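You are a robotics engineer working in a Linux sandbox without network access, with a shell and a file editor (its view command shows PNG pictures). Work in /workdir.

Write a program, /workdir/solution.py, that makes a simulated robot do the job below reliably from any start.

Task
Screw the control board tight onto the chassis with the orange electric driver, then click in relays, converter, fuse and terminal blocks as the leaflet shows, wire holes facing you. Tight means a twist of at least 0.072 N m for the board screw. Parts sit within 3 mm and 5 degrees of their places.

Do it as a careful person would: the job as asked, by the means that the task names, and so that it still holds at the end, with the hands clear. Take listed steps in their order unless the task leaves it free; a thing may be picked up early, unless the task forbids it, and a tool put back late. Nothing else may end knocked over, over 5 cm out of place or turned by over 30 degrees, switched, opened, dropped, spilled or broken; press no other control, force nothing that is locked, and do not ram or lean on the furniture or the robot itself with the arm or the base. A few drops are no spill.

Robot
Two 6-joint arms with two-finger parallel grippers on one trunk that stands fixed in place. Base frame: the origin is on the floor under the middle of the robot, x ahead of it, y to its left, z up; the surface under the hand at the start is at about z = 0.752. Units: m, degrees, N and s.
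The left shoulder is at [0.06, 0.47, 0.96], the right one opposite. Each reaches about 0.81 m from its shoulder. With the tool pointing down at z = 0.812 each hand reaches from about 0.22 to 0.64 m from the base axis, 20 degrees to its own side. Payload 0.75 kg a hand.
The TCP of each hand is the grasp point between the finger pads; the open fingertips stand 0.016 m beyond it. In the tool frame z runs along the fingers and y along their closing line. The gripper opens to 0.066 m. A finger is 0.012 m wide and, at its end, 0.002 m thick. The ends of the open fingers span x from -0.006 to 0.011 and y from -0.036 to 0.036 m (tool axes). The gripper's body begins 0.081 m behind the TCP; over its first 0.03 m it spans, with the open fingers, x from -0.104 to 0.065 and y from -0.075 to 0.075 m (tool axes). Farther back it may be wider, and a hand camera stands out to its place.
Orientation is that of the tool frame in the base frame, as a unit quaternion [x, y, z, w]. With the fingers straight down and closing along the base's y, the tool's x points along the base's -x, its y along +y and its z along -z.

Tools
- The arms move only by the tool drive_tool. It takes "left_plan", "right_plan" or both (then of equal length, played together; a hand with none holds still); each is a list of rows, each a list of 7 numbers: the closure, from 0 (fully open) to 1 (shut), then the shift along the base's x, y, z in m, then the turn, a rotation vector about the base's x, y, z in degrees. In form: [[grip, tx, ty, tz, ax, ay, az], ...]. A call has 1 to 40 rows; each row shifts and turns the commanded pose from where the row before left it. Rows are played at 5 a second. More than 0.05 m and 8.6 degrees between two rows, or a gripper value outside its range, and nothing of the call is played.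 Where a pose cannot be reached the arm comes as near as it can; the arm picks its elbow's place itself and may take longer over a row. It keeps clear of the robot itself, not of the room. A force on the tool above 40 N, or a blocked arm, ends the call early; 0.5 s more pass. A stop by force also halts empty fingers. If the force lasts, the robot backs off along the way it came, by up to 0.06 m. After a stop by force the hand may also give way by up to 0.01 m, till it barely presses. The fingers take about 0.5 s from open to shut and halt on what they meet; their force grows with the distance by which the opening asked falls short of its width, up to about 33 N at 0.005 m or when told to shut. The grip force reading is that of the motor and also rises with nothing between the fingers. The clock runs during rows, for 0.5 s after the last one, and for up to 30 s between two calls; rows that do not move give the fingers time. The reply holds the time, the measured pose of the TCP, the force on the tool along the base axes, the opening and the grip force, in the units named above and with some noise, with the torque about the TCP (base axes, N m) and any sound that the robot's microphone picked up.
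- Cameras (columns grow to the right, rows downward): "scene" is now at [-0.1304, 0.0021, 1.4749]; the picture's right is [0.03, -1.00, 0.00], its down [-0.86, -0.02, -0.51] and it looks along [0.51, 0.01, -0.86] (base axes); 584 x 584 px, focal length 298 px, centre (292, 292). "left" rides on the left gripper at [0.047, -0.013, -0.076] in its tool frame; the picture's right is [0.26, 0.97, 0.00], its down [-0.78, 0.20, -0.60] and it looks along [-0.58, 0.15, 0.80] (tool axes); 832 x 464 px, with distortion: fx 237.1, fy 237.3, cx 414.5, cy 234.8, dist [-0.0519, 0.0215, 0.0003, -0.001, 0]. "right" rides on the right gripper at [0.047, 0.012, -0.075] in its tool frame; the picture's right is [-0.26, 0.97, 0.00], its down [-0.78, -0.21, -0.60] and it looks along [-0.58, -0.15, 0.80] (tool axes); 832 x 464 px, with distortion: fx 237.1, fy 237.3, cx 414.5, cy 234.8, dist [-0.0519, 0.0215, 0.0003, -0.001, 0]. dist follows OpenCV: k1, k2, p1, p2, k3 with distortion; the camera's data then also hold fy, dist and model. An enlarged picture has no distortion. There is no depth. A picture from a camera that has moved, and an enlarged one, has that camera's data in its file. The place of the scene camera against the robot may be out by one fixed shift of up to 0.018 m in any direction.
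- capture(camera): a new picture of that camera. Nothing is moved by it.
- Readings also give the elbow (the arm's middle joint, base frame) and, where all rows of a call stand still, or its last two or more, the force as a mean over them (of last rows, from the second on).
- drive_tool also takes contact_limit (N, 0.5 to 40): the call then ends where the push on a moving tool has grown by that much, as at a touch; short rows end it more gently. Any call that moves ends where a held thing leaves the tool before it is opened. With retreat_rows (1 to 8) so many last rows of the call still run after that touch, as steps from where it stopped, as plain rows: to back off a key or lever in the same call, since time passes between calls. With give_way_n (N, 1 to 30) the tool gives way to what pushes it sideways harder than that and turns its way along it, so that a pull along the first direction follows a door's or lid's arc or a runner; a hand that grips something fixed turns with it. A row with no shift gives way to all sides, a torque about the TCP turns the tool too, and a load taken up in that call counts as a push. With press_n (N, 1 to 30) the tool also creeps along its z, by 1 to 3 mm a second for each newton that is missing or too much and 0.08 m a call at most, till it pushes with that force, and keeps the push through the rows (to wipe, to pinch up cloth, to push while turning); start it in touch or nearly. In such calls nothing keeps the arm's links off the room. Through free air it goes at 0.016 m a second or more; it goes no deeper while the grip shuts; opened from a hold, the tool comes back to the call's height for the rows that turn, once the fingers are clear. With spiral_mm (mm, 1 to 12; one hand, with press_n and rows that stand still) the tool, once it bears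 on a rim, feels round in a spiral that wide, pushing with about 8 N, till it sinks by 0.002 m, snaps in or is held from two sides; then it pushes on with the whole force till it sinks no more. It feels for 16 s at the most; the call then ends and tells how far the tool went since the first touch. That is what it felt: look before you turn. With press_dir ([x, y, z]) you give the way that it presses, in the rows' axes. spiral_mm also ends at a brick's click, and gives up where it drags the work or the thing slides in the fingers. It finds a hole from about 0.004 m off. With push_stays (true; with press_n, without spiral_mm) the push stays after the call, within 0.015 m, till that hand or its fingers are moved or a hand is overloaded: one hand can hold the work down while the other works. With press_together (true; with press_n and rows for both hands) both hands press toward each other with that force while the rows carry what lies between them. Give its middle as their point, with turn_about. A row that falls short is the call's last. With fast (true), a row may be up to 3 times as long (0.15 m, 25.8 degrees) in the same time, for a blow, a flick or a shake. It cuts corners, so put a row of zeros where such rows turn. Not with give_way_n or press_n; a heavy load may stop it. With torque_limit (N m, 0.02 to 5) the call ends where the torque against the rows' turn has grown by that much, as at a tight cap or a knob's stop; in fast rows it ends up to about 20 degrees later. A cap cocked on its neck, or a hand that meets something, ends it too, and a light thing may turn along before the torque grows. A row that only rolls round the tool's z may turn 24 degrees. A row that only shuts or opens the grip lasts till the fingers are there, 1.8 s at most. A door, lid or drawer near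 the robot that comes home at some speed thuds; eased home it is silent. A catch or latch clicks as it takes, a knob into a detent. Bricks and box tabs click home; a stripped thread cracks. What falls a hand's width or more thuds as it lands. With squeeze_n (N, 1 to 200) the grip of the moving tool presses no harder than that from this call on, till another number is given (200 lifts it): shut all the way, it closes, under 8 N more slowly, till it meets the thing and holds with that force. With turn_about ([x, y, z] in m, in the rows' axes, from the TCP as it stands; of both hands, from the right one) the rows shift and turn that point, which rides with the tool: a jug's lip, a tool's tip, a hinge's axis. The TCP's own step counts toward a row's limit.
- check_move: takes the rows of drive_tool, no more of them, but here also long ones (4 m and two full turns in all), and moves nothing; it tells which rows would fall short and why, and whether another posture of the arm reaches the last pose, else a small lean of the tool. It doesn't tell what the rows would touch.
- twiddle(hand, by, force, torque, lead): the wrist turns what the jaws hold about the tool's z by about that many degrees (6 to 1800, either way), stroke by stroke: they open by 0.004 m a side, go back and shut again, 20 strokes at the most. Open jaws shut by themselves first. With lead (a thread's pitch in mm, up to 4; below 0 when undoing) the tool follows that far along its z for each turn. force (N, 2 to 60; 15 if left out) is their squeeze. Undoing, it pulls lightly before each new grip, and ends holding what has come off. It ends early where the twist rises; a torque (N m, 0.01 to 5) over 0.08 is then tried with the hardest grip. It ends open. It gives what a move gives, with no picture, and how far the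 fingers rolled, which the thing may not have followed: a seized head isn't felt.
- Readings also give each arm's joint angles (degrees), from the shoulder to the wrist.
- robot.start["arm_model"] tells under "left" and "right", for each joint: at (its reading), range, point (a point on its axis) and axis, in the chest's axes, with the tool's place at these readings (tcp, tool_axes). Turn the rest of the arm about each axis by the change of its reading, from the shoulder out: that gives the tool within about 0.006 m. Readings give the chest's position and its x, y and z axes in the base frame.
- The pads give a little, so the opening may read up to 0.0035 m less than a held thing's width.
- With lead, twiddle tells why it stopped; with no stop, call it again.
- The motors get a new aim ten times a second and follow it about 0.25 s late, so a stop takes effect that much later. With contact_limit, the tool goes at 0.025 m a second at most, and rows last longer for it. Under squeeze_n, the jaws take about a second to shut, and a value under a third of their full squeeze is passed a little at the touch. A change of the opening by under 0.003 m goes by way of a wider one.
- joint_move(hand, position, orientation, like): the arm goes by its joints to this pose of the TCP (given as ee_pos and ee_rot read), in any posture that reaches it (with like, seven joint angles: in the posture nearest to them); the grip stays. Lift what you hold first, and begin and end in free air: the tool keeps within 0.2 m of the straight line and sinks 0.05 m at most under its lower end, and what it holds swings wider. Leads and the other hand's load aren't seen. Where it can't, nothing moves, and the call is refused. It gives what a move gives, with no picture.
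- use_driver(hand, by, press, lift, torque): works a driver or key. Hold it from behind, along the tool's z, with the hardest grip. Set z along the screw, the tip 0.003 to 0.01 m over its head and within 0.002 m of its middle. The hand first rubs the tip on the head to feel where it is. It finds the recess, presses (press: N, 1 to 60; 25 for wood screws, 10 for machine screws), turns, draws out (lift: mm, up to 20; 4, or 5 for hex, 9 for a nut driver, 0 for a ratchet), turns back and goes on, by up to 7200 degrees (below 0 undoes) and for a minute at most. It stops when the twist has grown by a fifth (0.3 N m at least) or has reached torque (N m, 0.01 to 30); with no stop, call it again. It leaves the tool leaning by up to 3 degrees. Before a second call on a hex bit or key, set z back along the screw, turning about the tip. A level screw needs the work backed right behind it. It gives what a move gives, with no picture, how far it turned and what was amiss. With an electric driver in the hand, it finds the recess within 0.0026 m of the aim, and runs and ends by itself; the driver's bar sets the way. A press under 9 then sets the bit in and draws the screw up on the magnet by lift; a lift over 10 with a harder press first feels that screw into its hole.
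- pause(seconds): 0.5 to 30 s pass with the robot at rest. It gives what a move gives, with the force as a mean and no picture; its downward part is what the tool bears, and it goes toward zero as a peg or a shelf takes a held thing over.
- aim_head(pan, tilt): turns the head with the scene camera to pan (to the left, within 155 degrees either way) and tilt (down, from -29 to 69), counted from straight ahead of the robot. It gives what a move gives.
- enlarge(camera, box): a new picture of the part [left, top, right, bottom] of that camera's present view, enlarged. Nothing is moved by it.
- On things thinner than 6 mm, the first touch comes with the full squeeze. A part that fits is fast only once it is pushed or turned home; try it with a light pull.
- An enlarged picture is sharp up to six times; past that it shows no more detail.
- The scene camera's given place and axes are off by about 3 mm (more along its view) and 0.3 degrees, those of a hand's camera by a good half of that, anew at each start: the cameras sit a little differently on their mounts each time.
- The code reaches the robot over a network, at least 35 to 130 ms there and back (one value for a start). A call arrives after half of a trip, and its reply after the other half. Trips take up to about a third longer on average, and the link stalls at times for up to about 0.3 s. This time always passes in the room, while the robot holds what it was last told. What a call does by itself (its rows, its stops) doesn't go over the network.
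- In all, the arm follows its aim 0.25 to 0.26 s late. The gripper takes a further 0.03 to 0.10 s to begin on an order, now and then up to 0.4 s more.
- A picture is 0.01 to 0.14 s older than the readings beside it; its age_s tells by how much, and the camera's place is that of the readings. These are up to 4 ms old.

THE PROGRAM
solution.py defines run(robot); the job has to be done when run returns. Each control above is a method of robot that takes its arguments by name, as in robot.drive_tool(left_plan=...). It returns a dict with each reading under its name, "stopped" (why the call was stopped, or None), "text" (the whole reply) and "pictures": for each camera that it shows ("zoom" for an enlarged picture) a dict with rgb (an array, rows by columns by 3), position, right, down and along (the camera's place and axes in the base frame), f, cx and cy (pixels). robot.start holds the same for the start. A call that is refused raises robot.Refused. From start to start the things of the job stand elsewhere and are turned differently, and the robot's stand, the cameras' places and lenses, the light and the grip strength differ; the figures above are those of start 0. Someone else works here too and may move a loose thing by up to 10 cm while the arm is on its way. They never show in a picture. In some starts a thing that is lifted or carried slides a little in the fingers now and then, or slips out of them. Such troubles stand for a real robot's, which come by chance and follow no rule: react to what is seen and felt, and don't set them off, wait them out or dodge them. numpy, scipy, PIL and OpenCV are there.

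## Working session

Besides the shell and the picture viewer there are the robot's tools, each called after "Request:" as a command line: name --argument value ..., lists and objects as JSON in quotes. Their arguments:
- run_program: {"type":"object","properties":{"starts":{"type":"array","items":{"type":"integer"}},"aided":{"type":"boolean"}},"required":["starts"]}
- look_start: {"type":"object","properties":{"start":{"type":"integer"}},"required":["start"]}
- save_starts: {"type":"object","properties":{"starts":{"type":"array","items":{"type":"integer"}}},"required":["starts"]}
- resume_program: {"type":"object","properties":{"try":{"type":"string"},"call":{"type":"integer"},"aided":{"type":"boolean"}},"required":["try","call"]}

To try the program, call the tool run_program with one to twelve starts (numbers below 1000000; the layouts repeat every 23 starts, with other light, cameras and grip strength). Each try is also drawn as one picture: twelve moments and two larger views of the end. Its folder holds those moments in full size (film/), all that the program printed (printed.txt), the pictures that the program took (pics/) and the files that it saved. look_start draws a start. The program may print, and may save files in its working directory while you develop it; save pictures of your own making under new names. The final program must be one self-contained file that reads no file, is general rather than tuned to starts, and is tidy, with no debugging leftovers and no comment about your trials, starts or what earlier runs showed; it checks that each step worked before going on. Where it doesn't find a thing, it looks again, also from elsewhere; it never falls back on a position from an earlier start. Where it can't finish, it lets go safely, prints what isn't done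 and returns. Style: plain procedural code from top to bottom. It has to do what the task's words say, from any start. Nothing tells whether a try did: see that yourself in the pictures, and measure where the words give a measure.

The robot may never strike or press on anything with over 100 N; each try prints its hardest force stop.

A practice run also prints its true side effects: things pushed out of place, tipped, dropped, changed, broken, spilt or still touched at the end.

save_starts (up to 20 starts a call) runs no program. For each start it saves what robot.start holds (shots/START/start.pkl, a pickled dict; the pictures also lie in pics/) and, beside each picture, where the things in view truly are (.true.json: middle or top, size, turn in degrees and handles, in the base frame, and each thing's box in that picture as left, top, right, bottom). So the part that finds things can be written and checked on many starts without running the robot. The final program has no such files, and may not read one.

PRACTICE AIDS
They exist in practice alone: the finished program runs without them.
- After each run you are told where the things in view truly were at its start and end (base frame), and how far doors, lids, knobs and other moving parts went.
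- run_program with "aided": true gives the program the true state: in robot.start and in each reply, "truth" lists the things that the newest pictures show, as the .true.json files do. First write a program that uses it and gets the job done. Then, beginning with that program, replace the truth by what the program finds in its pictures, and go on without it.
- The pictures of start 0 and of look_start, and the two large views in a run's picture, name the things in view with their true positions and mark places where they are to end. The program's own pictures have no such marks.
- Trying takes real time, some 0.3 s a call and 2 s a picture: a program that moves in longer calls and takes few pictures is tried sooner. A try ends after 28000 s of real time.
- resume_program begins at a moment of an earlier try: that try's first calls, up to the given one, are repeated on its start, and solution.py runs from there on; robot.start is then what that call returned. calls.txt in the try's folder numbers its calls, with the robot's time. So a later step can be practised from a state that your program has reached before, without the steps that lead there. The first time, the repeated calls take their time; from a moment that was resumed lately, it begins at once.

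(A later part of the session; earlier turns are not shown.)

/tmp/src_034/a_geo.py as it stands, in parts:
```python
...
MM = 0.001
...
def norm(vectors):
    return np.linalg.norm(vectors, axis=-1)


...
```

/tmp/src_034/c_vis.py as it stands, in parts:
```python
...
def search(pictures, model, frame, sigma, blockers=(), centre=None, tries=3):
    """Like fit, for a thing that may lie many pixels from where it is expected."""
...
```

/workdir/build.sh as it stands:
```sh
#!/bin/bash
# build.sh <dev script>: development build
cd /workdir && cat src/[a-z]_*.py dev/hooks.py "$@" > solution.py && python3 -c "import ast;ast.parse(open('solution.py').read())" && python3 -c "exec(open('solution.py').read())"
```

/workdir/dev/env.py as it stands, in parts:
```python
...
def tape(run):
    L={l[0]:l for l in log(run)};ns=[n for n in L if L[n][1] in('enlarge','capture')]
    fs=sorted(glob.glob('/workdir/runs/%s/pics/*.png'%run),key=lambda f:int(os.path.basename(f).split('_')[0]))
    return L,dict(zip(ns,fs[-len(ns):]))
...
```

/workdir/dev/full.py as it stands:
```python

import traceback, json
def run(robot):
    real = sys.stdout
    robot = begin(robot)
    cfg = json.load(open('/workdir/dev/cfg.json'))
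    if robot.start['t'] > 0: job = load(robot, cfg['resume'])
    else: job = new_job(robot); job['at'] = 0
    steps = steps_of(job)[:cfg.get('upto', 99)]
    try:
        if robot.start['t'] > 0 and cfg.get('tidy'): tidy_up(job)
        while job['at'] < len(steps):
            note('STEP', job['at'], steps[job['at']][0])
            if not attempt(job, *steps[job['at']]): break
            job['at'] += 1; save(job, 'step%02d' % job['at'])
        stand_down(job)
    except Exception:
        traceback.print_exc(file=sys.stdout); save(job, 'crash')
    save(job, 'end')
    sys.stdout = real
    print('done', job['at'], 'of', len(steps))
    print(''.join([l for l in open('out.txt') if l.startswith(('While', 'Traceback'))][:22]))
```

```bash
cd /workdir && cat dev/cfg.json && ./build.sh dev/full.py && df -h . | tail -1 && du -sh runs
```

```text
{}
/dev/vda        252G   22G   60G  27% /
19G	runs
```

Request:
run_program --starts '[163,164,165,166,167,168,169,170,171,172,173,174]' --aided true

```text
start 163: the program ran to its end; ended at 1029 s after 739 calls; force stops 0; side effects: none; picture: runs/040_start163/film.png
truly, at the start (base frame, m): control board middle [0.351, 0.364, 0.775], turned -96.0 degrees; board screw middle [0.389, -0.276, 0.747], turned 98.0 degrees; board screw middle [0.262, -0.013, 0.75], turned 18.0 degrees; board screw middle [0.574, -0.071, 0.75], turned -171.0 degrees; blue relay middle [0.57, 0.473, 0.761], turned 161.0 degrees; yellow relay middle [0.51, 0.415, 0.761], turned 158.0 degrees; yellow relay middle [0.566, 0.252, 0.757], turned 103.0 degrees; blue relay middle [0.597, -0.001, 0.757], turned -41.0 degrees; white converter middle [0.425, 0.638, 0.749], turned -74.0 degrees; red fuse carrier middle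 [0.605, 0.174, 0.753], turned 163.0 degrees; grey terminal block middle [0.302, -0.048, 0.751], turned 101.0 degrees; green terminal block middle [0.296, -0.378, 0.751], turned 133.0 degrees; orange terminal block middle [0.359, -0.106, 0.751], turned -35.0 degrees; control chassis middle [0.43, 0.1, 0.765], turned -90.0 degrees; electric cross screwdriver middle [0.574, -0.188, 0.899], turned -90.0 degrees; way bar (green end pushed in: it drives in; red: o middle [0.569, -0.188, 0.848], slid to 0.005 (shut -0.005, open 0.005)
truly, at the end (base frame, m): control board middle [0.43, 0.1, 0.785], turned -90.0 degrees; blue relay middle [0.477, 0.156, 0.792], turned -90.0 degrees; yellow relay middle [0.478, 0.119, 0.792], turned -89.0 degrees; yellow relay middle [0.478, 0.081, 0.792], turned -89.0 degrees; blue relay middle [0.478, 0.044, 0.792], turned -90.0 degrees; white converter middle [0.427, 0.158, 0.784], turned -90.0 degrees; red fuse carrier middle [0.428, 0.045, 0.787], turned -90.0 degrees; grey terminal block middle [0.373, 0.094, 0.786], turned -90.0 degrees; green terminal block middle [0.373, 0.148, 0.786], turned -90.0 degrees; orange terminal block middle [0.373, 0.048, 0.786], turned -90.0 degrees; board rest middle [0.351, 0.364, 0.75], turned -96.0 degrees
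truly, parts that move: way bar (green end pushed in: it drives in; red: o slides from -5 (shut) to 5 (open) mm: 5 at the start, 5 to 5 on the way, 5 at the end; electric cross screwdriver shaft turns from 0 (shut) to 360 (open) degrees: -0 at the start, -14116.6 to -0 on the way, -14116.6 at the end
done 23 of 23
While trying to click in the green terminal block at (-57, 48): the green terminal block isn't where it was seen

start 164: the program ran to its end; ended at 927 s after 675 calls; force stops 0; side effects: none; picture: runs/040_start164/film.png
truly, at the start (base frame, m): control board middle [0.393, 0.323, 0.775], turned -92.0 degrees; board screw middle [0.29, 0.099, 0.75], turned -83.0 degrees; board screw middle [0.395, -0.485, 0.75], turned -31.0 degrees; board screw middle [0.304, -0.357, 0.75], turned -3.0 degrees; board screw middle [0.391, -0.434, 0.75], turned -54.0 degrees; blue relay middle [0.604, 0.318, 0.761], turned 101.0 degrees; yellow relay middle [0.626, 0.091, 0.757], turned -141.0 degrees; yellow relay middle [0.457, 0.462, 0.757], turned 89.0 degrees; blue relay middle [0.549, 0.365, 0.761], turned 28.0 degrees; white converter middle [0.698, 0.192, 0.749], turned 34.0 degrees; red fuse carrier middle [0.592, 0.515, 0.753], turned -117.0 degrees; grey terminal block middle [0.328, -0.049, 0.751], turned 106.0 degrees; green terminal block middle [0.548, -0.383, 0.751], turned -69.0 degrees; orange terminal block middle [0.508, -0.179, 0.751], turned -85.0 degrees; control chassis middle [0.48, 0.0, 0.765], turned -90.0 degrees; electric cross screwdriver middle [0.624, -0.287, 0.899], turned -90.0 degrees
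truly, at the end (base frame, m): control board middle [0.48, 0.0, 0.785], turned -90.0 degrees; board screw middle [0.543, 0.1, 0.766], turned -180.0 degrees; board screw middle [0.417, -0.1, 0.766], turned -97.0 degrees; board screw middle [0.543, -0.1, 0.766], turned -57.0 degrees; blue relay middle [0.528, -0.056, 0.792], turned -90.0 degrees; yellow relay middle [0.528, -0.019, 0.792], turned -91.0 degrees; yellow relay middle [0.528, 0.019, 0.792], turned -90.0 degrees; blue relay middle [0.528, 0.056, 0.792], turned -91.0 degrees; white converter middle [0.478, 0.058, 0.784], turned -90.0 degrees; red fuse carrier middle [0.478, -0.055, 0.788], turned -90.0 degrees; grey terminal block middle [0.423, -0.006, 0.786], turned -90.0 degrees; green terminal block middle [0.423, 0.048, 0.786], turned -90.0 degrees; orange terminal block middle [0.423, -0.052, 0.786], turned -90.0 degrees
truly, parts that move: way bar (green end pushed in: it drives in; red: o slides from -5 (shut) to 5 (open) mm: 5 at the start, 5 to 5 on the way, 5 at the end; electric cross screwdriver shaft turns from 0 (shut) to 360 (open) degrees: -0 at the start, -13375.8 to -0 on the way, -13375.8 at the end
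done 23 of 23

start 165: the program ran to its end; ended at 973 s after 740 calls; force stops 0; side effects: none; picture: runs/040_start165/film.png
truly, at the start (base frame, m): control board middle [0.348, 0.289, 0.775], turned -86.0 degrees; board screw middle [0.575, -0.228, 0.75], turned -52.0 degrees; board screw middle [0.418, -0.474, 0.754], turned 157.0 degrees; board screw middle [0.369, -0.25, 0.75], turned 88.0 degrees; board screw middle [0.565, -0.146, 0.75], turned -111.0 degrees; blue relay middle [0.633, -0.008, 0.757], turned -93.0 degrees; yellow relay middle [0.278, 0.001, 0.757], turned 96.0 degrees; yellow relay middle [0.563, 0.228, 0.761], turned 74.0 degrees; blue relay middle [0.287, 0.124, 0.757], turned -35.0 degrees; white converter middle [0.646, 0.23, 0.749], turned -21.0 degrees; red fuse carrier middle [0.514, 0.288, 0.757], turned 160.0 degrees; grey terminal block middle [0.389, -0.519, 0.751], turned -77.0 degrees; green terminal block middle [0.294, -0.188, 0.751], turned -7.0 degrees; orange terminal block middle [0.476, -0.52, 0.751], turned -64.0 degrees; control chassis middle [0.43, -0.05, 0.765], turned -90.0 degrees; electric cross screwdriver middle [0.574, -0.338, 0.899], turned -90.0 degrees
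truly, at the end (base frame, m): control board middle [0.429, -0.05, 0.785], turned -90.0 degrees; board screw middle [0.367, -0.15, 0.766], turned 68.0 degrees; blue relay middle [0.477, -0.106, 0.792], turned -90.0 degrees; yellow relay middle [0.477, -0.031, 0.792], turned -90.0 degrees; yellow relay middle [0.477, -0.069, 0.792], turned -90.0 degrees; blue relay middle [0.477, 0.006, 0.792], turned -90.0 degrees; white converter middle [0.427, 0.008, 0.784], turned -90.0 degrees; red fuse carrier middle [0.427, -0.105, 0.787], turned -90.0 degrees; grey terminal block middle [0.372, -0.056, 0.786], turned -89.0 degrees; green terminal block middle [0.372, -0.002, 0.786], turned -90.0 degrees; orange terminal block middle [0.372, -0.102, 0.786], turned -90.0 degrees; cross screwdriver middle [0.575, -0.424, 0.841], turned -90.0 degrees; terminal tray middle [0.415, -0.37, 0.744], turned -90.0 degrees
truly, parts that move: way bar (green end pushed in: it drives in; red: o slides from -5 (shut) to 5 (open) mm: 5 at the start, 5 to 5 on the way, 5 at the end; electric cross screwdriver shaft turns from 0 (shut) to 360 (open) degrees: -0 at the start, -13885 to -0 on the way, -13885 at the end
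done 23 of 23

start 166: the program ran to its end; ended at 960 s after 676 calls; force stops 0; side effects: none; picture: runs/040_start166/film.png
truly, at the start (base frame, m): control board middle [0.36, 0.333, 0.775], turned -87.0 degrees; board screw middle [0.367, -0.456, 0.75], turned 124.0 degrees; board screw middle [0.6, -0.132, 0.75], turned -168.0 degrees; board screw middle [0.396, -0.454, 0.75], turned -92.0 degrees; blue relay middle [0.572, 0.202, 0.761], turned 165.0 degrees; yellow relay middle [0.46, 0.496, 0.757], turned 134.0 degrees; yellow relay middle [0.582, 0.496, 0.757], turned 13.0 degrees; blue relay middle [0.723, 0.404, 0.757], turned 91.0 degrees; white converter middle [0.568, 0.346, 0.753], turned -18.0 degrees; red fuse carrier middle [0.648, 0.059, 0.753], turned 172.0 degrees; grey terminal block middle [0.356, -0.171, 0.751], turned -51.0 degrees; green terminal block middle [0.344, -0.082, 0.751], turned -25.0 degrees; orange terminal block middle [0.563, -0.39, 0.751], turned 140.0 degrees; relay tray middle [0.573, 0.313, 0.744], turned -93.0 degrees; control chassis middle [0.48, 0.0, 0.765], turned -90.0 degrees; terminal tray middle [0.474, -0.294, 0.744], turned -87.0 degrees
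truly, at the end (base frame, m): control board middle [0.479, 0.0, 0.785], turned -90.0 degrees; blue relay middle [0.527, 0.056, 0.792], turned -90.0 degrees; yellow relay middle [0.527, 0.019, 0.792], turned -90.0 degrees; yellow relay middle [0.527, -0.019, 0.792], turned -91.0 degrees; blue relay middle [0.527, -0.056, 0.793], turned -91.0 degrees; white converter middle [0.477, 0.058, 0.784], turned -90.0 degrees; red fuse carrier middle [0.478, -0.055, 0.787], turned -90.0 degrees; grey terminal block middle [0.423, -0.006, 0.786], turned -90.0 degrees; green terminal block middle [0.422, 0.048, 0.786], turned -90.0 degrees; orange terminal block middle [0.423, -0.052, 0.786], turned -90.0 degrees
truly, parts that move: way bar (green end pushed in: it drives in; red: o slides from -5 (shut) to 5 (open) mm: 5 at the start, 5 to 5 on the way, 5 at the end; electric cross screwdriver shaft turns from 0 (shut) to 360 (open) degrees: -0 at the start, -11004.5 to -0 on the way, -11004.5 at the end
done 23 of 23

start 167: the program ran to its end; ended at 955 s after 714 calls; force stops 0; side effects: none; picture: runs/040_start167/film.png
truly, at the start (base frame, m): control board middle [0.465, 0.232, 0.775], turned -97.0 degrees; board screw middle [0.364, -0.508, 0.75], turned 18.0 degrees; board screw middle [0.405, -0.221, 0.75], turned 98.0 degrees; board screw middle [0.359, -0.195, 0.75], turned -163.0 degrees; board screw middle [0.394, -0.13, 0.75], turned 165.0 degrees; blue relay middle [0.658, 0.322, 0.761], turned -52.0 degrees; yellow relay middle [0.382, -0.035, 0.757], turned 12.0 degrees; yellow relay middle [0.653, 0.243, 0.761], turned -70.0 degrees; blue relay middle [0.609, 0.379, 0.761], turned 96.0 degrees; white converter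 middle [0.509, 0.414, 0.749], turned 178.0 degrees; red fuse carrier middle [0.673, 0.171, 0.757], turned -134.0 degrees; grey terminal block middle [0.546, -0.56, 0.751], turned 161.0 degrees; green terminal block middle [0.434, -0.425, 0.751], turned 116.0 degrees; orange terminal block middle [0.451, -0.245, 0.751], turned -78.0 degrees; control chassis middle [0.53, -0.05, 0.765], turned -90.0 degrees; terminal tray middle [0.515, -0.37, 0.744], turned -90.0 degrees
truly, at the end (base frame, m): control board middle [0.53, -0.05, 0.785], turned -90.0 degrees; board screw middle [0.467, -0.15, 0.766], turned -40.0 degrees; board screw middle [0.467, 0.05, 0.766], turned 59.0 degrees; board screw middle [0.593, -0.15, 0.766], turned 46.0 degrees; board screw middle [0.593, 0.05, 0.766], turned 45.0 degrees; blue relay middle [0.578, 0.006, 0.792], turned -90.0 degrees; yellow relay middle [0.578, -0.031, 0.792], turned -90.0 degrees; yellow relay middle [0.578, -0.069, 0.792], turned -90.0 degrees; blue relay middle [0.578, -0.106, 0.792], turned -90.0 degrees; white converter middle [0.528, 0.008, 0.784], turned -90.0 degrees; red fuse carrier middle [0.528, -0.105, 0.787], turned -90.0 degrees; grey terminal block middle [0.473, -0.057, 0.786], turned -90.0 degrees; green terminal block middle [0.473, -0.003, 0.786], turned -90.0 degrees; orange terminal block middle [0.473, -0.103, 0.786], turned -90.0 degrees
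truly, parts that move: way bar (green end pushed in: it drives in; red: o slides from -5 (shut) to 5 (open) mm: 5 at the start, 5 to 5 on the way, 5 at the end; electric cross screwdriver shaft turns from 0 (shut) to 360 (open) degrees: -0 at the start, -11878.8 to -0 on the way, -11878.8 at the end
done 23 of 23

start 168: the program ran to its end; ended at 1017 s after 743 calls; force stops 0; side effects: none; picture: runs/040_start168/film.png
truly, at the start (base frame, m): control board middle [0.371, 0.365, 0.775], turned -91.0 degrees; board screw middle [0.291, -0.338, 0.75], turned -167.0 degrees; board screw middle [0.418, -0.235, 0.754], turned -43.0 degrees; board screw middle [0.312, -0.064, 0.75], turned -177.0 degrees; board screw middle [0.293, -0.375, 0.75], turned 112.0 degrees; blue relay middle [0.578, 0.096, 0.757], turned -113.0 degrees; yellow relay middle [0.299, 0.214, 0.757], turned -103.0 degrees; yellow relay middle [0.505, 0.281, 0.761], turned 41.0 degrees; blue relay middle [0.471, 0.571, 0.757], turned 168.0 degrees; white converter middle [0.637, 0.368, 0.749], turned 5.0 degrees; red fuse carrier middle [0.56, 0.393, 0.757], turned -129.0 degrees; grey terminal block middle [0.395, -0.407, 0.751], turned -89.0 degrees; green terminal block middle [0.513, -0.133, 0.751], turned -19.0 degrees; orange terminal block middle [0.416, -0.153, 0.755], turned 76.0 degrees; control chassis middle [0.43, 0.05, 0.765], turned -90.0 degrees; electric cross screwdriver middle [0.574, -0.238, 0.899], turned -90.0 degrees
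truly, at the end (base frame, m): control board middle [0.43, 0.05, 0.785], turned -90.0 degrees; board screw middle [0.367, -0.05, 0.766], turned 12.0 degrees; blue relay middle [0.478, 0.106, 0.792], turned -90.0 degrees; yellow relay middle [0.478, 0.031, 0.792], turned -90.0 degrees; yellow relay middle [0.478, 0.069, 0.792], turned -90.0 degrees; blue relay middle [0.478, -0.006, 0.792], turned -90.0 degrees; white converter middle [0.428, 0.108, 0.784], turned -90.0 degrees; red fuse carrier middle [0.428, -0.005, 0.788], turned -91.0 degrees; grey terminal block middle [0.373, 0.044, 0.786], turned -89.0 degrees; green terminal block middle [0.373, 0.098, 0.786], turned -90.0 degrees; orange terminal block middle [0.373, -0.002, 0.786], turned -89.0 degrees; board rest middle [0.371, 0.365, 0.75], turned -91.0 degrees
truly, parts that move: way bar (green end pushed in: it drives in; red: o slides from -5 (shut) to 5 (open) mm: 5 at the start, 5 to 5 on the way, 5 at the end; electric cross screwdriver shaft turns from 0 (shut) to 360 (open) degrees: -0 at the start, -12407.6 to 0.1 on the way, -12407.6 at the end
done 23 of 23
While trying to seat the board: the board has left the left hand

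start 169: the program ran to its end; ended at 1018 s after 758 calls; force stops 0; side effects: none; picture: runs/040_start169/film.png
truly, at the start (base frame, m): control board middle [0.365, 0.26, 0.775], turned -90.0 degrees; board screw middle [0.352, 0.121, 0.75], turned 135.0 degrees; board screw middle [0.263, -0.06, 0.75], turned 75.0 degrees; board screw middle [0.272, -0.03, 0.75], turned -134.0 degrees; blue relay middle [0.565, -0.104, 0.757], turned -49.0 degrees; yellow relay middle [0.652, 0.226, 0.757], turned 92.0 degrees; yellow relay middle [0.563, 0.195, 0.761], turned 151.0 degrees; blue relay middle [0.587, -0.028, 0.757], turned 87.0 degrees; white converter middle [0.469, 0.432, 0.749], turned -18.0 degrees; red fuse carrier middle [0.42, 0.12, 0.753], turned 139.0 degrees; grey terminal block middle [0.507, -0.393, 0.751], turned -46.0 degrees; green terminal block middle [0.463, -0.318, 0.751], turned 179.0 degrees; orange terminal block middle [0.433, -0.56, 0.751], turned 27.0 degrees; relay tray middle [0.535, 0.27, 0.744], turned -90.0 degrees; control chassis middle [0.43, -0.05, 0.765], turned -90.0 degrees; electric cross screwdriver middle [0.574, -0.337, 0.899], turned -90.0 degrees
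truly, at the end (base frame, m): control board middle [0.43, -0.05, 0.785], turned -90.0 degrees; board screw middle [0.367, -0.15, 0.766], turned -18.0 degrees; board screw middle [0.367, 0.05, 0.766], turned 47.0 degrees; blue relay middle [0.478, 0.006, 0.792], turned -90.0 degrees; yellow relay middle [0.478, -0.069, 0.792], turned -90.0 degrees; yellow relay middle [0.478, -0.031, 0.792], turned -90.0 degrees; blue relay middle [0.478, -0.106, 0.792], turned -90.0 degrees; white converter middle [0.428, 0.008, 0.784], turned -90.0 degrees; red fuse carrier middle [0.428, -0.105, 0.787], turned -90.0 degrees; grey terminal block middle [0.373, -0.056, 0.786], turned -90.0 degrees; green terminal block middle [0.373, -0.002, 0.786], turned -91.0 degrees; orange terminal block middle [0.373, -0.102, 0.786], turned -90.0 degrees; cross screwdriver middle [0.575, -0.424, 0.841], turned -90.0 degrees; terminal tray middle [0.408, -0.382, 0.744], turned -83.0 degrees
truly, parts that move: way bar (green end pushed in: it drives in; red: o slides from -5 (shut) to 5 (open) mm: 5 at the start, 5 to 5 on the way, 5 at the end; electric cross screwdriver shaft turns from 0 (shut) to 360 (open) degrees: -0 at the start, -18255.9 to 0.5 on the way, -18255.7 at the end
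done 23 of 23

start 170: the program ran to its end; ended at 989 s after 700 calls; force stops 0; side effects: none; picture: runs/040_start170/film.png
truly, at the start (base frame, m): control board middle [0.415, 0.41, 0.775], turned -90.0 degrees; board screw middle [0.347, 0.252, 0.75], turned 98.0 degrees; board screw middle [0.362, -0.014, 0.75], turned -87.0 degrees; blue relay middle [0.625, 0.187, 0.757], turned -25.0 degrees; yellow relay middle [0.298, 0.35, 0.757], turned -61.0 degrees; yellow relay middle [0.427, 0.27, 0.757], turned 101.0 degrees; blue relay middle [0.577, 0.506, 0.761], turned 149.0 degrees; white converter middle [0.655, 0.386, 0.753], turned 139.0 degrees; red fuse carrier middle [0.473, 0.554, 0.753], turned -61.0 degrees; grey terminal block middle [0.339, -0.255, 0.751], turned -162.0 degrees; green terminal block middle [0.363, -0.315, 0.751], turned -142.0 degrees; orange terminal block middle [0.39, -0.404, 0.751], turned 27.0 degrees; relay tray middle [0.619, 0.439, 0.744], turned -91.0 degrees; control chassis middle [0.48, 0.1, 0.765], turned -90.0 degrees; electric cross screwdriver middle [0.624, -0.188, 0.899], turned -90.0 degrees; terminal tray middle [0.465, -0.22, 0.744], turned -90.0 degrees
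truly, at the end (base frame, m): control board middle [0.48, 0.101, 0.785], turned -90.0 degrees; board screw middle [0.543, 0.2, 0.766], turned -15.0 degrees; blue relay middle [0.528, 0.157, 0.792], turned -90.0 degrees; yellow relay middle [0.528, 0.082, 0.792], turned -90.0 degrees; yellow relay middle [0.528, 0.12, 0.792], turned -90.0 degrees; blue relay middle [0.528, 0.045, 0.792], turned -90.0 degrees; white converter middle [0.478, 0.159, 0.784], turned -90.0 degrees; red fuse carrier middle [0.478, 0.045, 0.788], turned -90.0 degrees; grey terminal block middle [0.423, 0.095, 0.786], turned -90.0 degrees; green terminal block middle [0.423, 0.149, 0.786], turned -90.0 degrees; orange terminal block middle [0.423, 0.049, 0.786], turned -90.0 degrees; board rest middle [0.415, 0.41, 0.75], turned -90.0 degrees
truly, parts that move: way bar (green end pushed in: it drives in; red: o slides from -5 (shut) to 5 (open) mm: 5 at the start, 5 to 5 on the way, 5 at the end; electric cross screwdriver shaft turns from 0 (shut) to 360 (open) degrees: -0 at the start, -17206.6 to -0 on the way, -17206.6 at the end
done 23 of 23

start 171: the program ran to its end; ended at 1009 s after 754 calls; force stops 0; side effects: none; picture: runs/040_start171/film.png
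truly, at the start (base frame, m): control board middle [0.403, 0.302, 0.775], turned -94.0 degrees; board screw middle [0.417, -0.168, 0.75], turned -152.0 degrees; board screw middle [0.338, -0.112, 0.75], turned -47.0 degrees; blue relay middle [0.497, 0.522, 0.757], turned -152.0 degrees; yellow relay middle [0.633, 0.262, 0.761], turned -1.0 degrees; yellow relay middle [0.553, 0.304, 0.761], turned -13.0 degrees; blue relay middle [0.616, 0.382, 0.761], turned -122.0 degrees; white converter middle [0.728, 0.339, 0.749], turned -47.0 degrees; red fuse carrier middle [0.441, 0.484, 0.753], turned -135.0 degrees; grey terminal block middle [0.391, -0.299, 0.751], turned -156.0 degrees; green terminal block middle [0.579, -0.175, 0.751], turned 159.0 degrees; orange terminal block middle [0.548, -0.262, 0.751], turned -28.0 degrees; control chassis middle [0.48, 0.0, 0.765], turned -90.0 degrees; relay tray middle [0.585, 0.32, 0.744], turned -90.0 degrees; terminal tray middle [0.465, -0.32, 0.744], turned -90.0 degrees; electric cross screwdriver middle [0.624, -0.288, 0.899], turned -90.0 degrees
truly, at the end (base frame, m): control board middle [0.48, 0.0, 0.785], turned -90.0 degrees; board screw middle [0.543, -0.1, 0.766], turned 64.0 degrees; board screw middle [0.417, -0.1, 0.766], turned 142.0 degrees; blue relay middle [0.528, -0.056, 0.792], turned -90.0 degrees; yellow relay middle [0.528, 0.019, 0.792], turned -90.0 degrees; yellow relay middle [0.528, -0.019, 0.792], turned -91.0 degrees; blue relay middle [0.528, 0.056, 0.792], turned -90.0 degrees; white converter middle [0.478, 0.058, 0.784], turned -90.0 degrees; red fuse carrier middle [0.478, -0.055, 0.787], turned -90.0 degrees; grey terminal block middle [0.423, -0.006, 0.786], turned -90.0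 degrees; green terminal block middle [0.423, 0.048, 0.786], turned -90.0 degrees; orange terminal block middle [0.423, -0.052, 0.786], turned -90.0 degrees
truly, parts that move: way bar (green end pushed in: it drives in; red: o slides from -5 (shut) to 5 (open) mm: 5 at the start, 5 to 5 on the way, 5 at the end; electric cross screwdriver shaft turns from 0 (shut) to 360 (open) degrees: -0 at the start, -11240.8 to 0.4 on the way, -11240.8 at the end
done 23 of 23

start 172: the program ran to its end; ended at 1084 s after 763 calls; force stops 0; side effects: none; picture: runs/040_start172/film.png
truly, at the start (base frame, m): control board middle [0.384, 0.392, 0.775], turned -93.0 degrees; board screw middle [0.624, 0.02, 0.75], turned -70.0 degrees; board screw middle [0.43, -0.08, 0.75], turned 51.0 degrees; board screw middle [0.339, -0.335, 0.75], turned -23.0 degrees; board screw middle [0.597, -0.001, 0.75], turned -52.0 degrees; blue relay middle [0.733, 0.499, 0.757], turned 124.0 degrees; yellow relay middle [0.565, 0.426, 0.761], turned 53.0 degrees; yellow relay middle [0.559, 0.509, 0.761], turned 5.0 degrees; blue relay middle [0.566, 0.56, 0.761], turned 159.0 degrees; white converter middle [0.632, 0.105, 0.749], turned -67.0 degrees; red fuse carrier middle [0.672, 0.436, 0.753], turned -132.0 degrees; grey terminal block middle [0.341, 0.027, 0.751], turned -31.0 degrees; green terminal block middle [0.542, -0.235, 0.751], turned -127.0 degrees; orange terminal block middle [0.615, -0.108, 0.751], turned -174.0 degrees; electric cross screwdriver middle [0.624, -0.188, 0.899], turned -90.0 degrees; terminal tray middle [0.465, -0.22, 0.744], turned -90.0 degrees
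truly, at the end (base frame, m): control board middle [0.48, 0.1, 0.785], turned -90.0 degrees; board screw middle [0.417, 0.2, 0.766], turned 164.0 degrees; board screw middle [0.543, 0.2, 0.766], turned 10.0 degrees; board screw middle [0.543, 0.0, 0.766], turned -149.0 degrees; blue relay middle [0.527, 0.044, 0.792], turned -91.0 degrees; yellow relay middle [0.527, 0.081, 0.792], turned -91.0 degrees; yellow relay middle [0.528, 0.119, 0.792], turned -90.0 degrees; blue relay middle [0.528, 0.156, 0.792], turned -91.0 degrees; white converter middle [0.478, 0.158, 0.784], turned -90.0 degrees; red fuse carrier middle [0.477, 0.045, 0.787], turned -91.0 degrees; grey terminal block middle [0.423, 0.094, 0.786], turned -90.0 degrees; green terminal block middle [0.423, 0.148, 0.786], turned -90.0 degrees; orange terminal block middle [0.422, 0.048, 0.786], turned -91.0 degrees; board rest middle [0.384, 0.392, 0.75], turned -93.0 degrees
truly, parts that move: way bar (green end pushed in: it drives in; red: o slides from -5 (shut) to 5 (open) mm: 5 at the start, 5 to 5 on the way, 5 at the end; electric cross screwdriver shaft turns from 0 (shut) to 360 (open) degrees: -0 at the start, -12176.3 to -0 on the way, -12176.3 at the end
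done 23 of 23

start 173: the program ran to its end; ended at 883 s after 692 calls; force stops 0; side effects: none; picture: runs/040_start173/film.png
truly, at the start (base frame, m): control board middle [0.324, 0.156, 0.775], turned -90.0 degrees; board screw middle [0.449, -0.457, 0.754], turned -175.0 degrees; board screw middle [0.263, -0.307, 0.75], turned 47.0 degrees; board screw middle [0.303, -0.331, 0.75], turned -49.0 degrees; board screw middle [0.351, -0.407, 0.75], turned 173.0 degrees; blue relay middle [0.66, 0.176, 0.757], turned 56.0 degrees; yellow relay middle [0.592, -0.132, 0.757], turned -14.0 degrees; yellow relay middle [0.585, -0.017, 0.757], turned -170.0 degrees; blue relay middle [0.68, 0.254, 0.757], turned 161.0 degrees; white converter middle [0.388, 0.305, 0.749], turned 127.0 degrees; red fuse carrier middle [0.571, -0.087, 0.753], turned -159.0 degrees; grey terminal block middle [0.292, -0.547, 0.751], turned -149.0 degrees; green terminal block middle [0.563, -0.233, 0.751], turned 109.0 degrees; orange terminal block middle [0.38, -0.327, 0.751], turned 24.0 degrees; electric cross screwdriver middle [0.574, -0.438, 0.899], turned -90.0 degrees; way bar (green end pushed in: it drives in; red: o middle [0.569, -0.438, 0.848], slid to 0.005 (shut -0.005, open 0.005)
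truly, at the end (base frame, m): control board middle [0.43, -0.15, 0.785], turned -90.0 degrees; board screw middle [0.493, -0.05, 0.766], turned 72.0 degrees; board screw middle [0.367, -0.25, 0.766], turned -74.0 degrees; board screw middle [0.493, -0.25, 0.766], turned -173.0 degrees; board screw middle [0.367, -0.05, 0.766], turned 68.0 degrees; blue relay middle [0.478, -0.094, 0.792], turned -90.0 degrees; yellow relay middle [0.478, -0.131, 0.792], turned -90.0 degrees; yellow relay middle [0.478, -0.169, 0.792], turned -91.0 degrees; blue relay middle [0.478, -0.206, 0.792], turned -90.0 degrees; white converter middle [0.428, -0.092, 0.784], turned -90.0 degrees; red fuse carrier middle [0.428, -0.205, 0.787], turned -90.0 degrees; grey terminal block middle [0.373, -0.156, 0.786], turned -89.0 degrees; green terminal block middle [0.373, -0.102, 0.786], turned -90.0 degrees; orange terminal block middle [0.373, -0.202, 0.786], turned -90.0 degrees; cross screwdriver middle [0.575, -0.524, 0.841], turned -90.0 degrees; electric cross screwdriver middle [0.577, -0.44, 0.899], turned -89.0 degrees
truly, parts that move: way bar (green end pushed in: it drives in; red: o slides from -5 (shut) to 5 (open) mm: 5 at the start, 5 to 5 on the way, 5 at the end; electric cross screwdriver shaft turns from 0 (shut) to 360 (open) degrees: -0 at the start, -11775.1 to -0 on the way, -11775.1 at the end
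done 23 of 23

start 174: the program ran to its end; ended at 1012 s after 717 calls; force stops 0; side effects: none; picture: runs/040_start174/film.png
truly, at the start (base frame, m): control board middle [0.366, 0.452, 0.775], turned -89.0 degrees; board screw middle [0.508, -0.283, 0.75], turned -148.0 degrees; board screw middle [0.403, -0.325, 0.754], turned -98.0 degrees; board screw middle [0.26, -0.236, 0.75], turned -155.0 degrees; board screw middle [0.316, -0.058, 0.75], turned 85.0 degrees; blue relay middle [0.555, 0.611, 0.757], turned 140.0 degrees; yellow relay middle [0.554, 0.454, 0.761], turned 160.0 degrees; yellow relay middle [0.567, 0.401, 0.761], turned 172.0 degrees; blue relay middle [0.484, 0.59, 0.757], turned 26.0 degrees; white converter middle [0.552, 0.338, 0.753], turned 99.0 degrees; red fuse carrier middle [0.658, 0.456, 0.753], turned 102.0 degrees; grey terminal block middle [0.321, -0.272, 0.751], turned -141.0 degrees; green terminal block middle [0.493, -0.183, 0.751], turned -129.0 degrees; orange terminal block middle [0.487, -0.355, 0.751], turned 156.0 degrees; control chassis middle [0.43, 0.1, 0.765], turned -90.0 degrees; electric cross screwdriver middle [0.574, -0.187, 0.899], turned -90.0 degrees
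truly, at the end (base frame, m): control board middle [0.429, 0.1, 0.785], turned -90.0 degrees; board screw middle [0.367, 0.2, 0.766], turned 148.0 degrees; board screw middle [0.493, 0.0, 0.766], turned -116.0 degrees; board screw middle [0.493, 0.2, 0.766], turned 41.0 degrees; blue relay middle [0.477, 0.044, 0.792], turned -91.0 degrees; yellow relay middle [0.477, 0.081, 0.792], turned -90.0 degrees; yellow relay middle [0.478, 0.119, 0.792], turned -90.0 degrees; blue relay middle [0.477, 0.156, 0.792], turned -90.0 degrees; white converter middle [0.427, 0.158, 0.784], turned -90.0 degrees; red fuse carrier middle [0.427, 0.045, 0.787], turned -90.0 degrees; grey terminal block middle [0.372, 0.094, 0.786], turned -90.0 degrees; green terminal block middle [0.372, 0.148, 0.786], turned -90.0 degrees; orange terminal block middle [0.372, 0.048, 0.786], turned -90.0 degrees; board rest middle [0.366, 0.452, 0.75], turned -89.0 degrees
truly, parts that move: way bar (green end pushed in: it drives in; red: o slides from -5 (shut) to 5 (open) mm: 5 at the start, 5 to 5 on the way, 5 at the end; electric cross screwdriver shaft turns from 0 (shut) to 360 (open) degrees: -0 at the start, -12774.2 to -0 on the way, -12774.2 at the end
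done 23 of 23
```

```bash
cd /workdir; for s in 169 170; do echo "== $s"; grep -E "drive |tight|STEP (9|1[0-3]) |sticks|heard" runs/040_start$s/out.txt | sed -E 's/\[ +/[/g; s/ +/ /g' | awk '/\] drive /{printf "%s/%s ", $3, $NF; next} /heard/{printf "h "; next} {print "\n"$0}' | cut -c1-1400; done; ls shots | tr '\n' ' '; python3 - <<'E'
import sys
sys.path.insert(0,'dev')
exec(open('dev/env.py').read())
L=tape('040_start169')[0]
last=None
for n in L:
    for t in L[n][3].get('truth') or []:
        if 'terminal tray' in t['name']:
            c=(tuple(np.round(t['centre'],3)),t.get('yaw',t.get('turn')))
            if c!=last: print(n,t)
            last=c
E
```

```text
== 169

[238] STEP 9 tighten the screw at (-63, -100)
5.7/0.02] 5.48/0.06] 4.85/-0.02] 4.24/0.06] 3.89/0.05] 3.49/0.01] 2.84/-0.05] 2.45/0.09] 2.04/0.04] 1.61/0.06] 1.22/-0.04] 0.669/0.18] 0.603/0.36] 
The screw at (-63, -100) is tight: it twists back with 0.32 N m.

[277] STEP 10 tighten the screw at (63, -100)
6.31/0.04] 5.55/0.06] 4.88/0.07] 4.44/0.08] 3.91/-0.06] 3.36/-0.07] 2.69/0.06] 1.95/0.02] 2.21/0.08] 1.22/0.0] 0.846/0.09] 1.43/0.07] 1.06/0.05] 0.461/0.04] -0.768/0.43] 
The screw at (63, -100) is tight: it twists back with 0.38 N m.

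[310] STEP 11 tighten the screw at (-63, 100)
5.05/0.01] 4.56/0.07] 3.9/0.09] 3.13/0.02] 2.52/-0.04] 1.85/-0.01] 1.29/0.01] 0.827/0.0] 0.915/0.42] 
[339] sticks 6.08 [0.8 1. -5.6]

The screw at (-63, 100) is tight: it twists back with 0.41 N m.

[339] STEP 12 tighten the screw at (63, 100)
1.05/0.01] -0.58/-0.01] -0.707/0.01] -0.813/-0.02] -0.888/0.04] -0.904/-0.04] -0.479/0.0] -0.651/0.03] 1.25/0.03] 1.33/0.02] 1.35/0.02] 1.3/-0.02] 1.22/0.07] 1.22/-0.04] 1.2/0.04] 6.08/0.04] 5.66/0.01] 5.33/-0.01] 5.1/0.0] 4.99/0.01] 4.66/0.03] 4.33/0.01] 3.61/0.04] 3.35/0.0] 2.7/0.03] 1.07/0.07] 1.53/0.06] 0.569/0.06] 1.38/0.0] 1.5/0.03] 0.196/0.13] -0.066/0.05] -0.184/0.08] -0.393/0.12] 0.775/0.08] -0.492/0.08] -0.33/0.46] 
The screw at (63, 100) is tight: it twists back with 0.42 N m.

[427] STEP 13 put the driver back
h h h h h h h h h 
== 170

[204] STEP 9 tighten the screw at (-63, -100)
3.69/0.04] 1.18/-0.05] 1.03/-0.03] 1.14/-0.05] 0.956/-0.04] 0.909/-0.04] 0.861/0.03] 0.894/-0.04] 9.49/0.02] 8.28/0.01] 7.29/0.04] 6.9/0.02] 6.32/-0.03] 5.51/0.05] 4.9/-0.01] 4.22/0.09] 3.66/0.07] 2.36/0.26] 3.07/-0.07] 2.04/0.15] 1.7/0.29] 
The screw at (-63, -100) is tight: it twists back with 0.26 N m.

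[268] STEP 10 tighten the screw at (63, -100)
0.324/-0.02] 0.385/0.01] 0.432/0.06] 0.428/-0.01] 0.264/0.0] 0.196/-0.01] 0.239/0.01] 5.93/0.03] 5.66/-0.01] 5.58/-0.01] 5.1/-0.04] 4.4/0.0] 3.67/0.01] 2.82/0.0] 2.29/0.0] 1.79/0.05] 1.67/0.48] 
The screw at (63, -100) is tight: it twists back with 0.48 N m.

[321] STEP 11 tighten the screw at (-63, 100)
7.62/-0.06] 7.36/0.04] 6.94/-0.03] 6.71/0.04] 6.03/0.01] 5.64/-0.06] 5.48/0.09] 5.12/0.01] 4.12/0.09] 3.79/0.02] 3.49/-0.12] 2.85/0.12] 2.4/-0.09] 2.21/0.09] 2.8/0.04] 1.98/0.13] 1.74/0.35] 
The screw at (-63, 100) is tight: it twists back with 0.32 N m.

[374] STEP 12 tighten the screw at (63, 100)
6.88/-0.06] 6.48/0.02] 5.56/-0.02] 4.02/-0.07] 3.92/0.02] 3.32/0.01] 2.91/0.07] 2.08/-0.02] 1.72/0.54] 
The screw at (63, 100) is tight: it twists back with 0.54 N m.

[403] STEP 13 put the driver back
h h h h h h h h h 
0 1 10 11 12 13 14 15 16 17 18 19 2 20 21 22 3 4 5 6 7 8 9 4 {'name': 'terminal tray', 'centre': [0.408, -0.382, 0.744], 'size': [0.23, 0.08, 0.009], 'yaw': -83.0, 'tilt': 0, 'foot_top_z': [0.74, 0.749]}
```

```bash
cd /workdir && cat > dev/tightchk.py <<'E'
import sys,re
exec(open('/workdir/dev/env.py').read())
for d in sorted(glob.glob('/workdir/runs/%s_start*'%sys.argv[1])):
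    run=d.split('/')[-1]
    L=tape(run)[0]
    lines=open(d+'/out.txt').read().split('\n')
    out=[]
    for i,l in enumerate(lines):
        if 'is tight' in l:
            ds=[x for x in lines[:i] if '] drive ' in x]
            n=int(ds[-1][1:].split(']')[0])
            a=L[n][2];hand='left' if 'left_plan' in a else 'right'
            hole=eval(re.search(r'\(.*?\)',l).group())
            row=[]
            for m in range(n-2,n+3):
                T=L[m][3].get('truth') or []
                b=[t for t in T if 'control board' in t['name']]
                if b: B=np.array(b[0]['centre'])
                S=[t for t in T if 'board screw' in t['name'] and norm(np.array(t['centre'])[:2]-B[:2]-np.array(hole)*MM)<0.01]
                row.append('%s:%.0f'%(('%.4f'%S[0]['centre'][2])[3:],S[0]['yaw']) if S else '-')
            out.append(' '.join(row)+' tq %.2f %.2f'%(L[n][3][hand+'_ft_torque'][2],L[n+1][3][hand+'_ft_torque'][2]))
    print(run[-3:],' | '.join(out))
E
python3 dev/tightchk.py 040
```

```text
163 660:147 660:147 660:145 660:141 660:137 tq 0.34 0.19 | 660:147 660:143 660:140 660:136 660:134 tq 0.35 0.00 | 660:-170 660:-66 660:-154 660:-162 660:-168 tq 0.28 0.17 | 660:-40 660:-43 650:-47 660:-50 660:-52 tq 0.31 0.03
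164 660:42 660:-42 660:-88 660:-94 660:-97 tq 0.32 0.05 | 660:-41 660:-45 660:-48 660:-55 660:-58 tq 0.33 -0.01 | 660:10 660:-89 660:-94 660:-100 660:-100 tq 0.20 0.22 | 660:-162 660:-165 650:-179 660:-179 660:179 tq 0.31 0.24
165 660:89 660:82 660:79 660:74 660:68 tq 0.28 0.07 | 660:87 650:85 650:82 660:80 660:77 tq 0.42 0.13 | 660:-71 660:84 660:-71 660:-74 660:-78 tq 0.21 0.21 | 670:62 660:161 660:-173 660:171 660:164 tq 0.36 0.04
166 660:-98 660:-65 660:-112 660:-166 660:-169 tq 0.21 0.01 | 660:-127 660:61 660:2 660:-22 660:-29 tq 0.42 0.04 | 660:-22 660:-175 660:117 660:60 660:58 tq 0.23 0.02 | 660:-54 660:148 660:132 660:129 660:121 tq 0.40 0.00
167 660:62 660:-174 660:-16 660:-37 680:-40 tq 0.36 -0.04 | 660:-61 660:-173 660:84 660:48 660:45 tq 0.27 0.29 | 660:85 660:75 660:66 660:64 660:57 tq 0.35 0.20 | 660:68 660:60 660:55 660:48 660:44 tq 0.41 0.00
168 670:-66 660:-131 660:60 660:23 660:11 tq 0.31 0.03 | 660:82 660:-63 660:-132 660:-135 660:-137 tq 0.41 0.09 | 660:120 660:-7 660:-80 660:-101 660:-113 tq 0.41 0.22 | 660:53 660:48 650:47 650:42 660:40 tq 0.44 -0.09
169 660:-165 660:-3 660:-7 660:-16 660:-19 tq 0.36 0.10 | 660:-54 660:-58 660:-63 660:-63 660:-68 tq 0.43 0.42 | 660:53 660:-170 660:75 660:58 680:47 tq 0.42 -0.01 | 650:122 660:120 660:120 650:120 660:117 tq 0.46 0.03
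170 660:179 660:179 660:162 660:148 660:147 tq 0.29 0.08 | 660:-155 660:-75 660:-163 660:-166 660:-169 tq 0.48 0.33 | 660:-169 660:-169 660:-173 660:-179 660:177 tq 0.35 -0.01 | 660:116 660:-156 660:0 660:-15 660:-15 tq 0.54 0.34
171 660:165 660:162 660:159 660:154 660:142 tq 0.27 0.10 | 660:-56 660:-167 660:106 660:64 660:64 tq 0.25 0.00 | 660:74 660:-158 660:122 660:116 660:116 tq 1.03 0.04 | 660:-104 650:-107 660:-128 660:-132 660:-134 tq 0.37 0.02
172 650:-90 660:-96 660:-106 660:-119 660:-121 tq 0.44 0.24 | 660:11 660:-133 660:-137 660:-144 660:-150 tq 0.44 0.03 | 660:-176 660:179 660:176 660:164 660:164 tq 0.44 -0.03 | 660:169 660:34 660:22 660:16 660:10 tq 0.40 0.38
173 660:-41 660:-54 660:-57 650:-72 660:-74 tq 0.40 0.04 | 660:-23 660:-115 650:-164 660:-171 660:-174 tq 0.21 0.16 | 660:73 660:71 660:71 650:68 660:68 tq 0.38 -0.02 | 660:149 660:-64 660:117 660:72 660:72 tq 0.24 0.06
174 660:-44 660:128 660:42 660:42 660:37 tq 0.48 0.12 | 670:98 660:-112 660:-85 660:-113 660:-116 tq 0.33 0.15 | 660:155 660:155 660:153 660:150 660:148 tq 0.33 0.05 | 660:61 660:61 660:52 650:42 660:40 tq 0.47 0.47
```

```bash
cd /workdir && cat runs/0{36,37,40}_start*/out.txt | grep -o "'heard': [^}]*" | sed -E 's/[0-9.]+/N/g' | sort | uniq -c | sort -rn | head -12; grep -c "thud" runs/040_start*/out.txt | tr '\n' ' '; cat runs/0{36,40}_start*/out.txt | grep -o "'stopped': [^}]*" | sed -E 's/[0-9.]+/N/g' | cut -c1-150| sort | uniq -c | sort -rn | head
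```

```text
    245 'heard': 'snap'
      2 'heard': 'thud'
runs/040_start163/out.txt:0 runs/040_start164/out.txt:0 runs/040_start165/out.txt:0 runs/040_start166/out.txt:0 runs/040_start167/out.txt:0 runs/040_start168/out.txt:0 runs/040_start169/out.txt:0 runs/040_start170/out.txt:0 runs/040_start171/out.txt:0 runs/040_start172/out.txt:0 runs/040_start173/out.txt:0 runs/040_start174/out.txt:0       1 'stopped': 'stopped in row N (left hand): the held thing left the tool; the commanded pose is now the measured one', 'stopped in row N (left hand)': '
```

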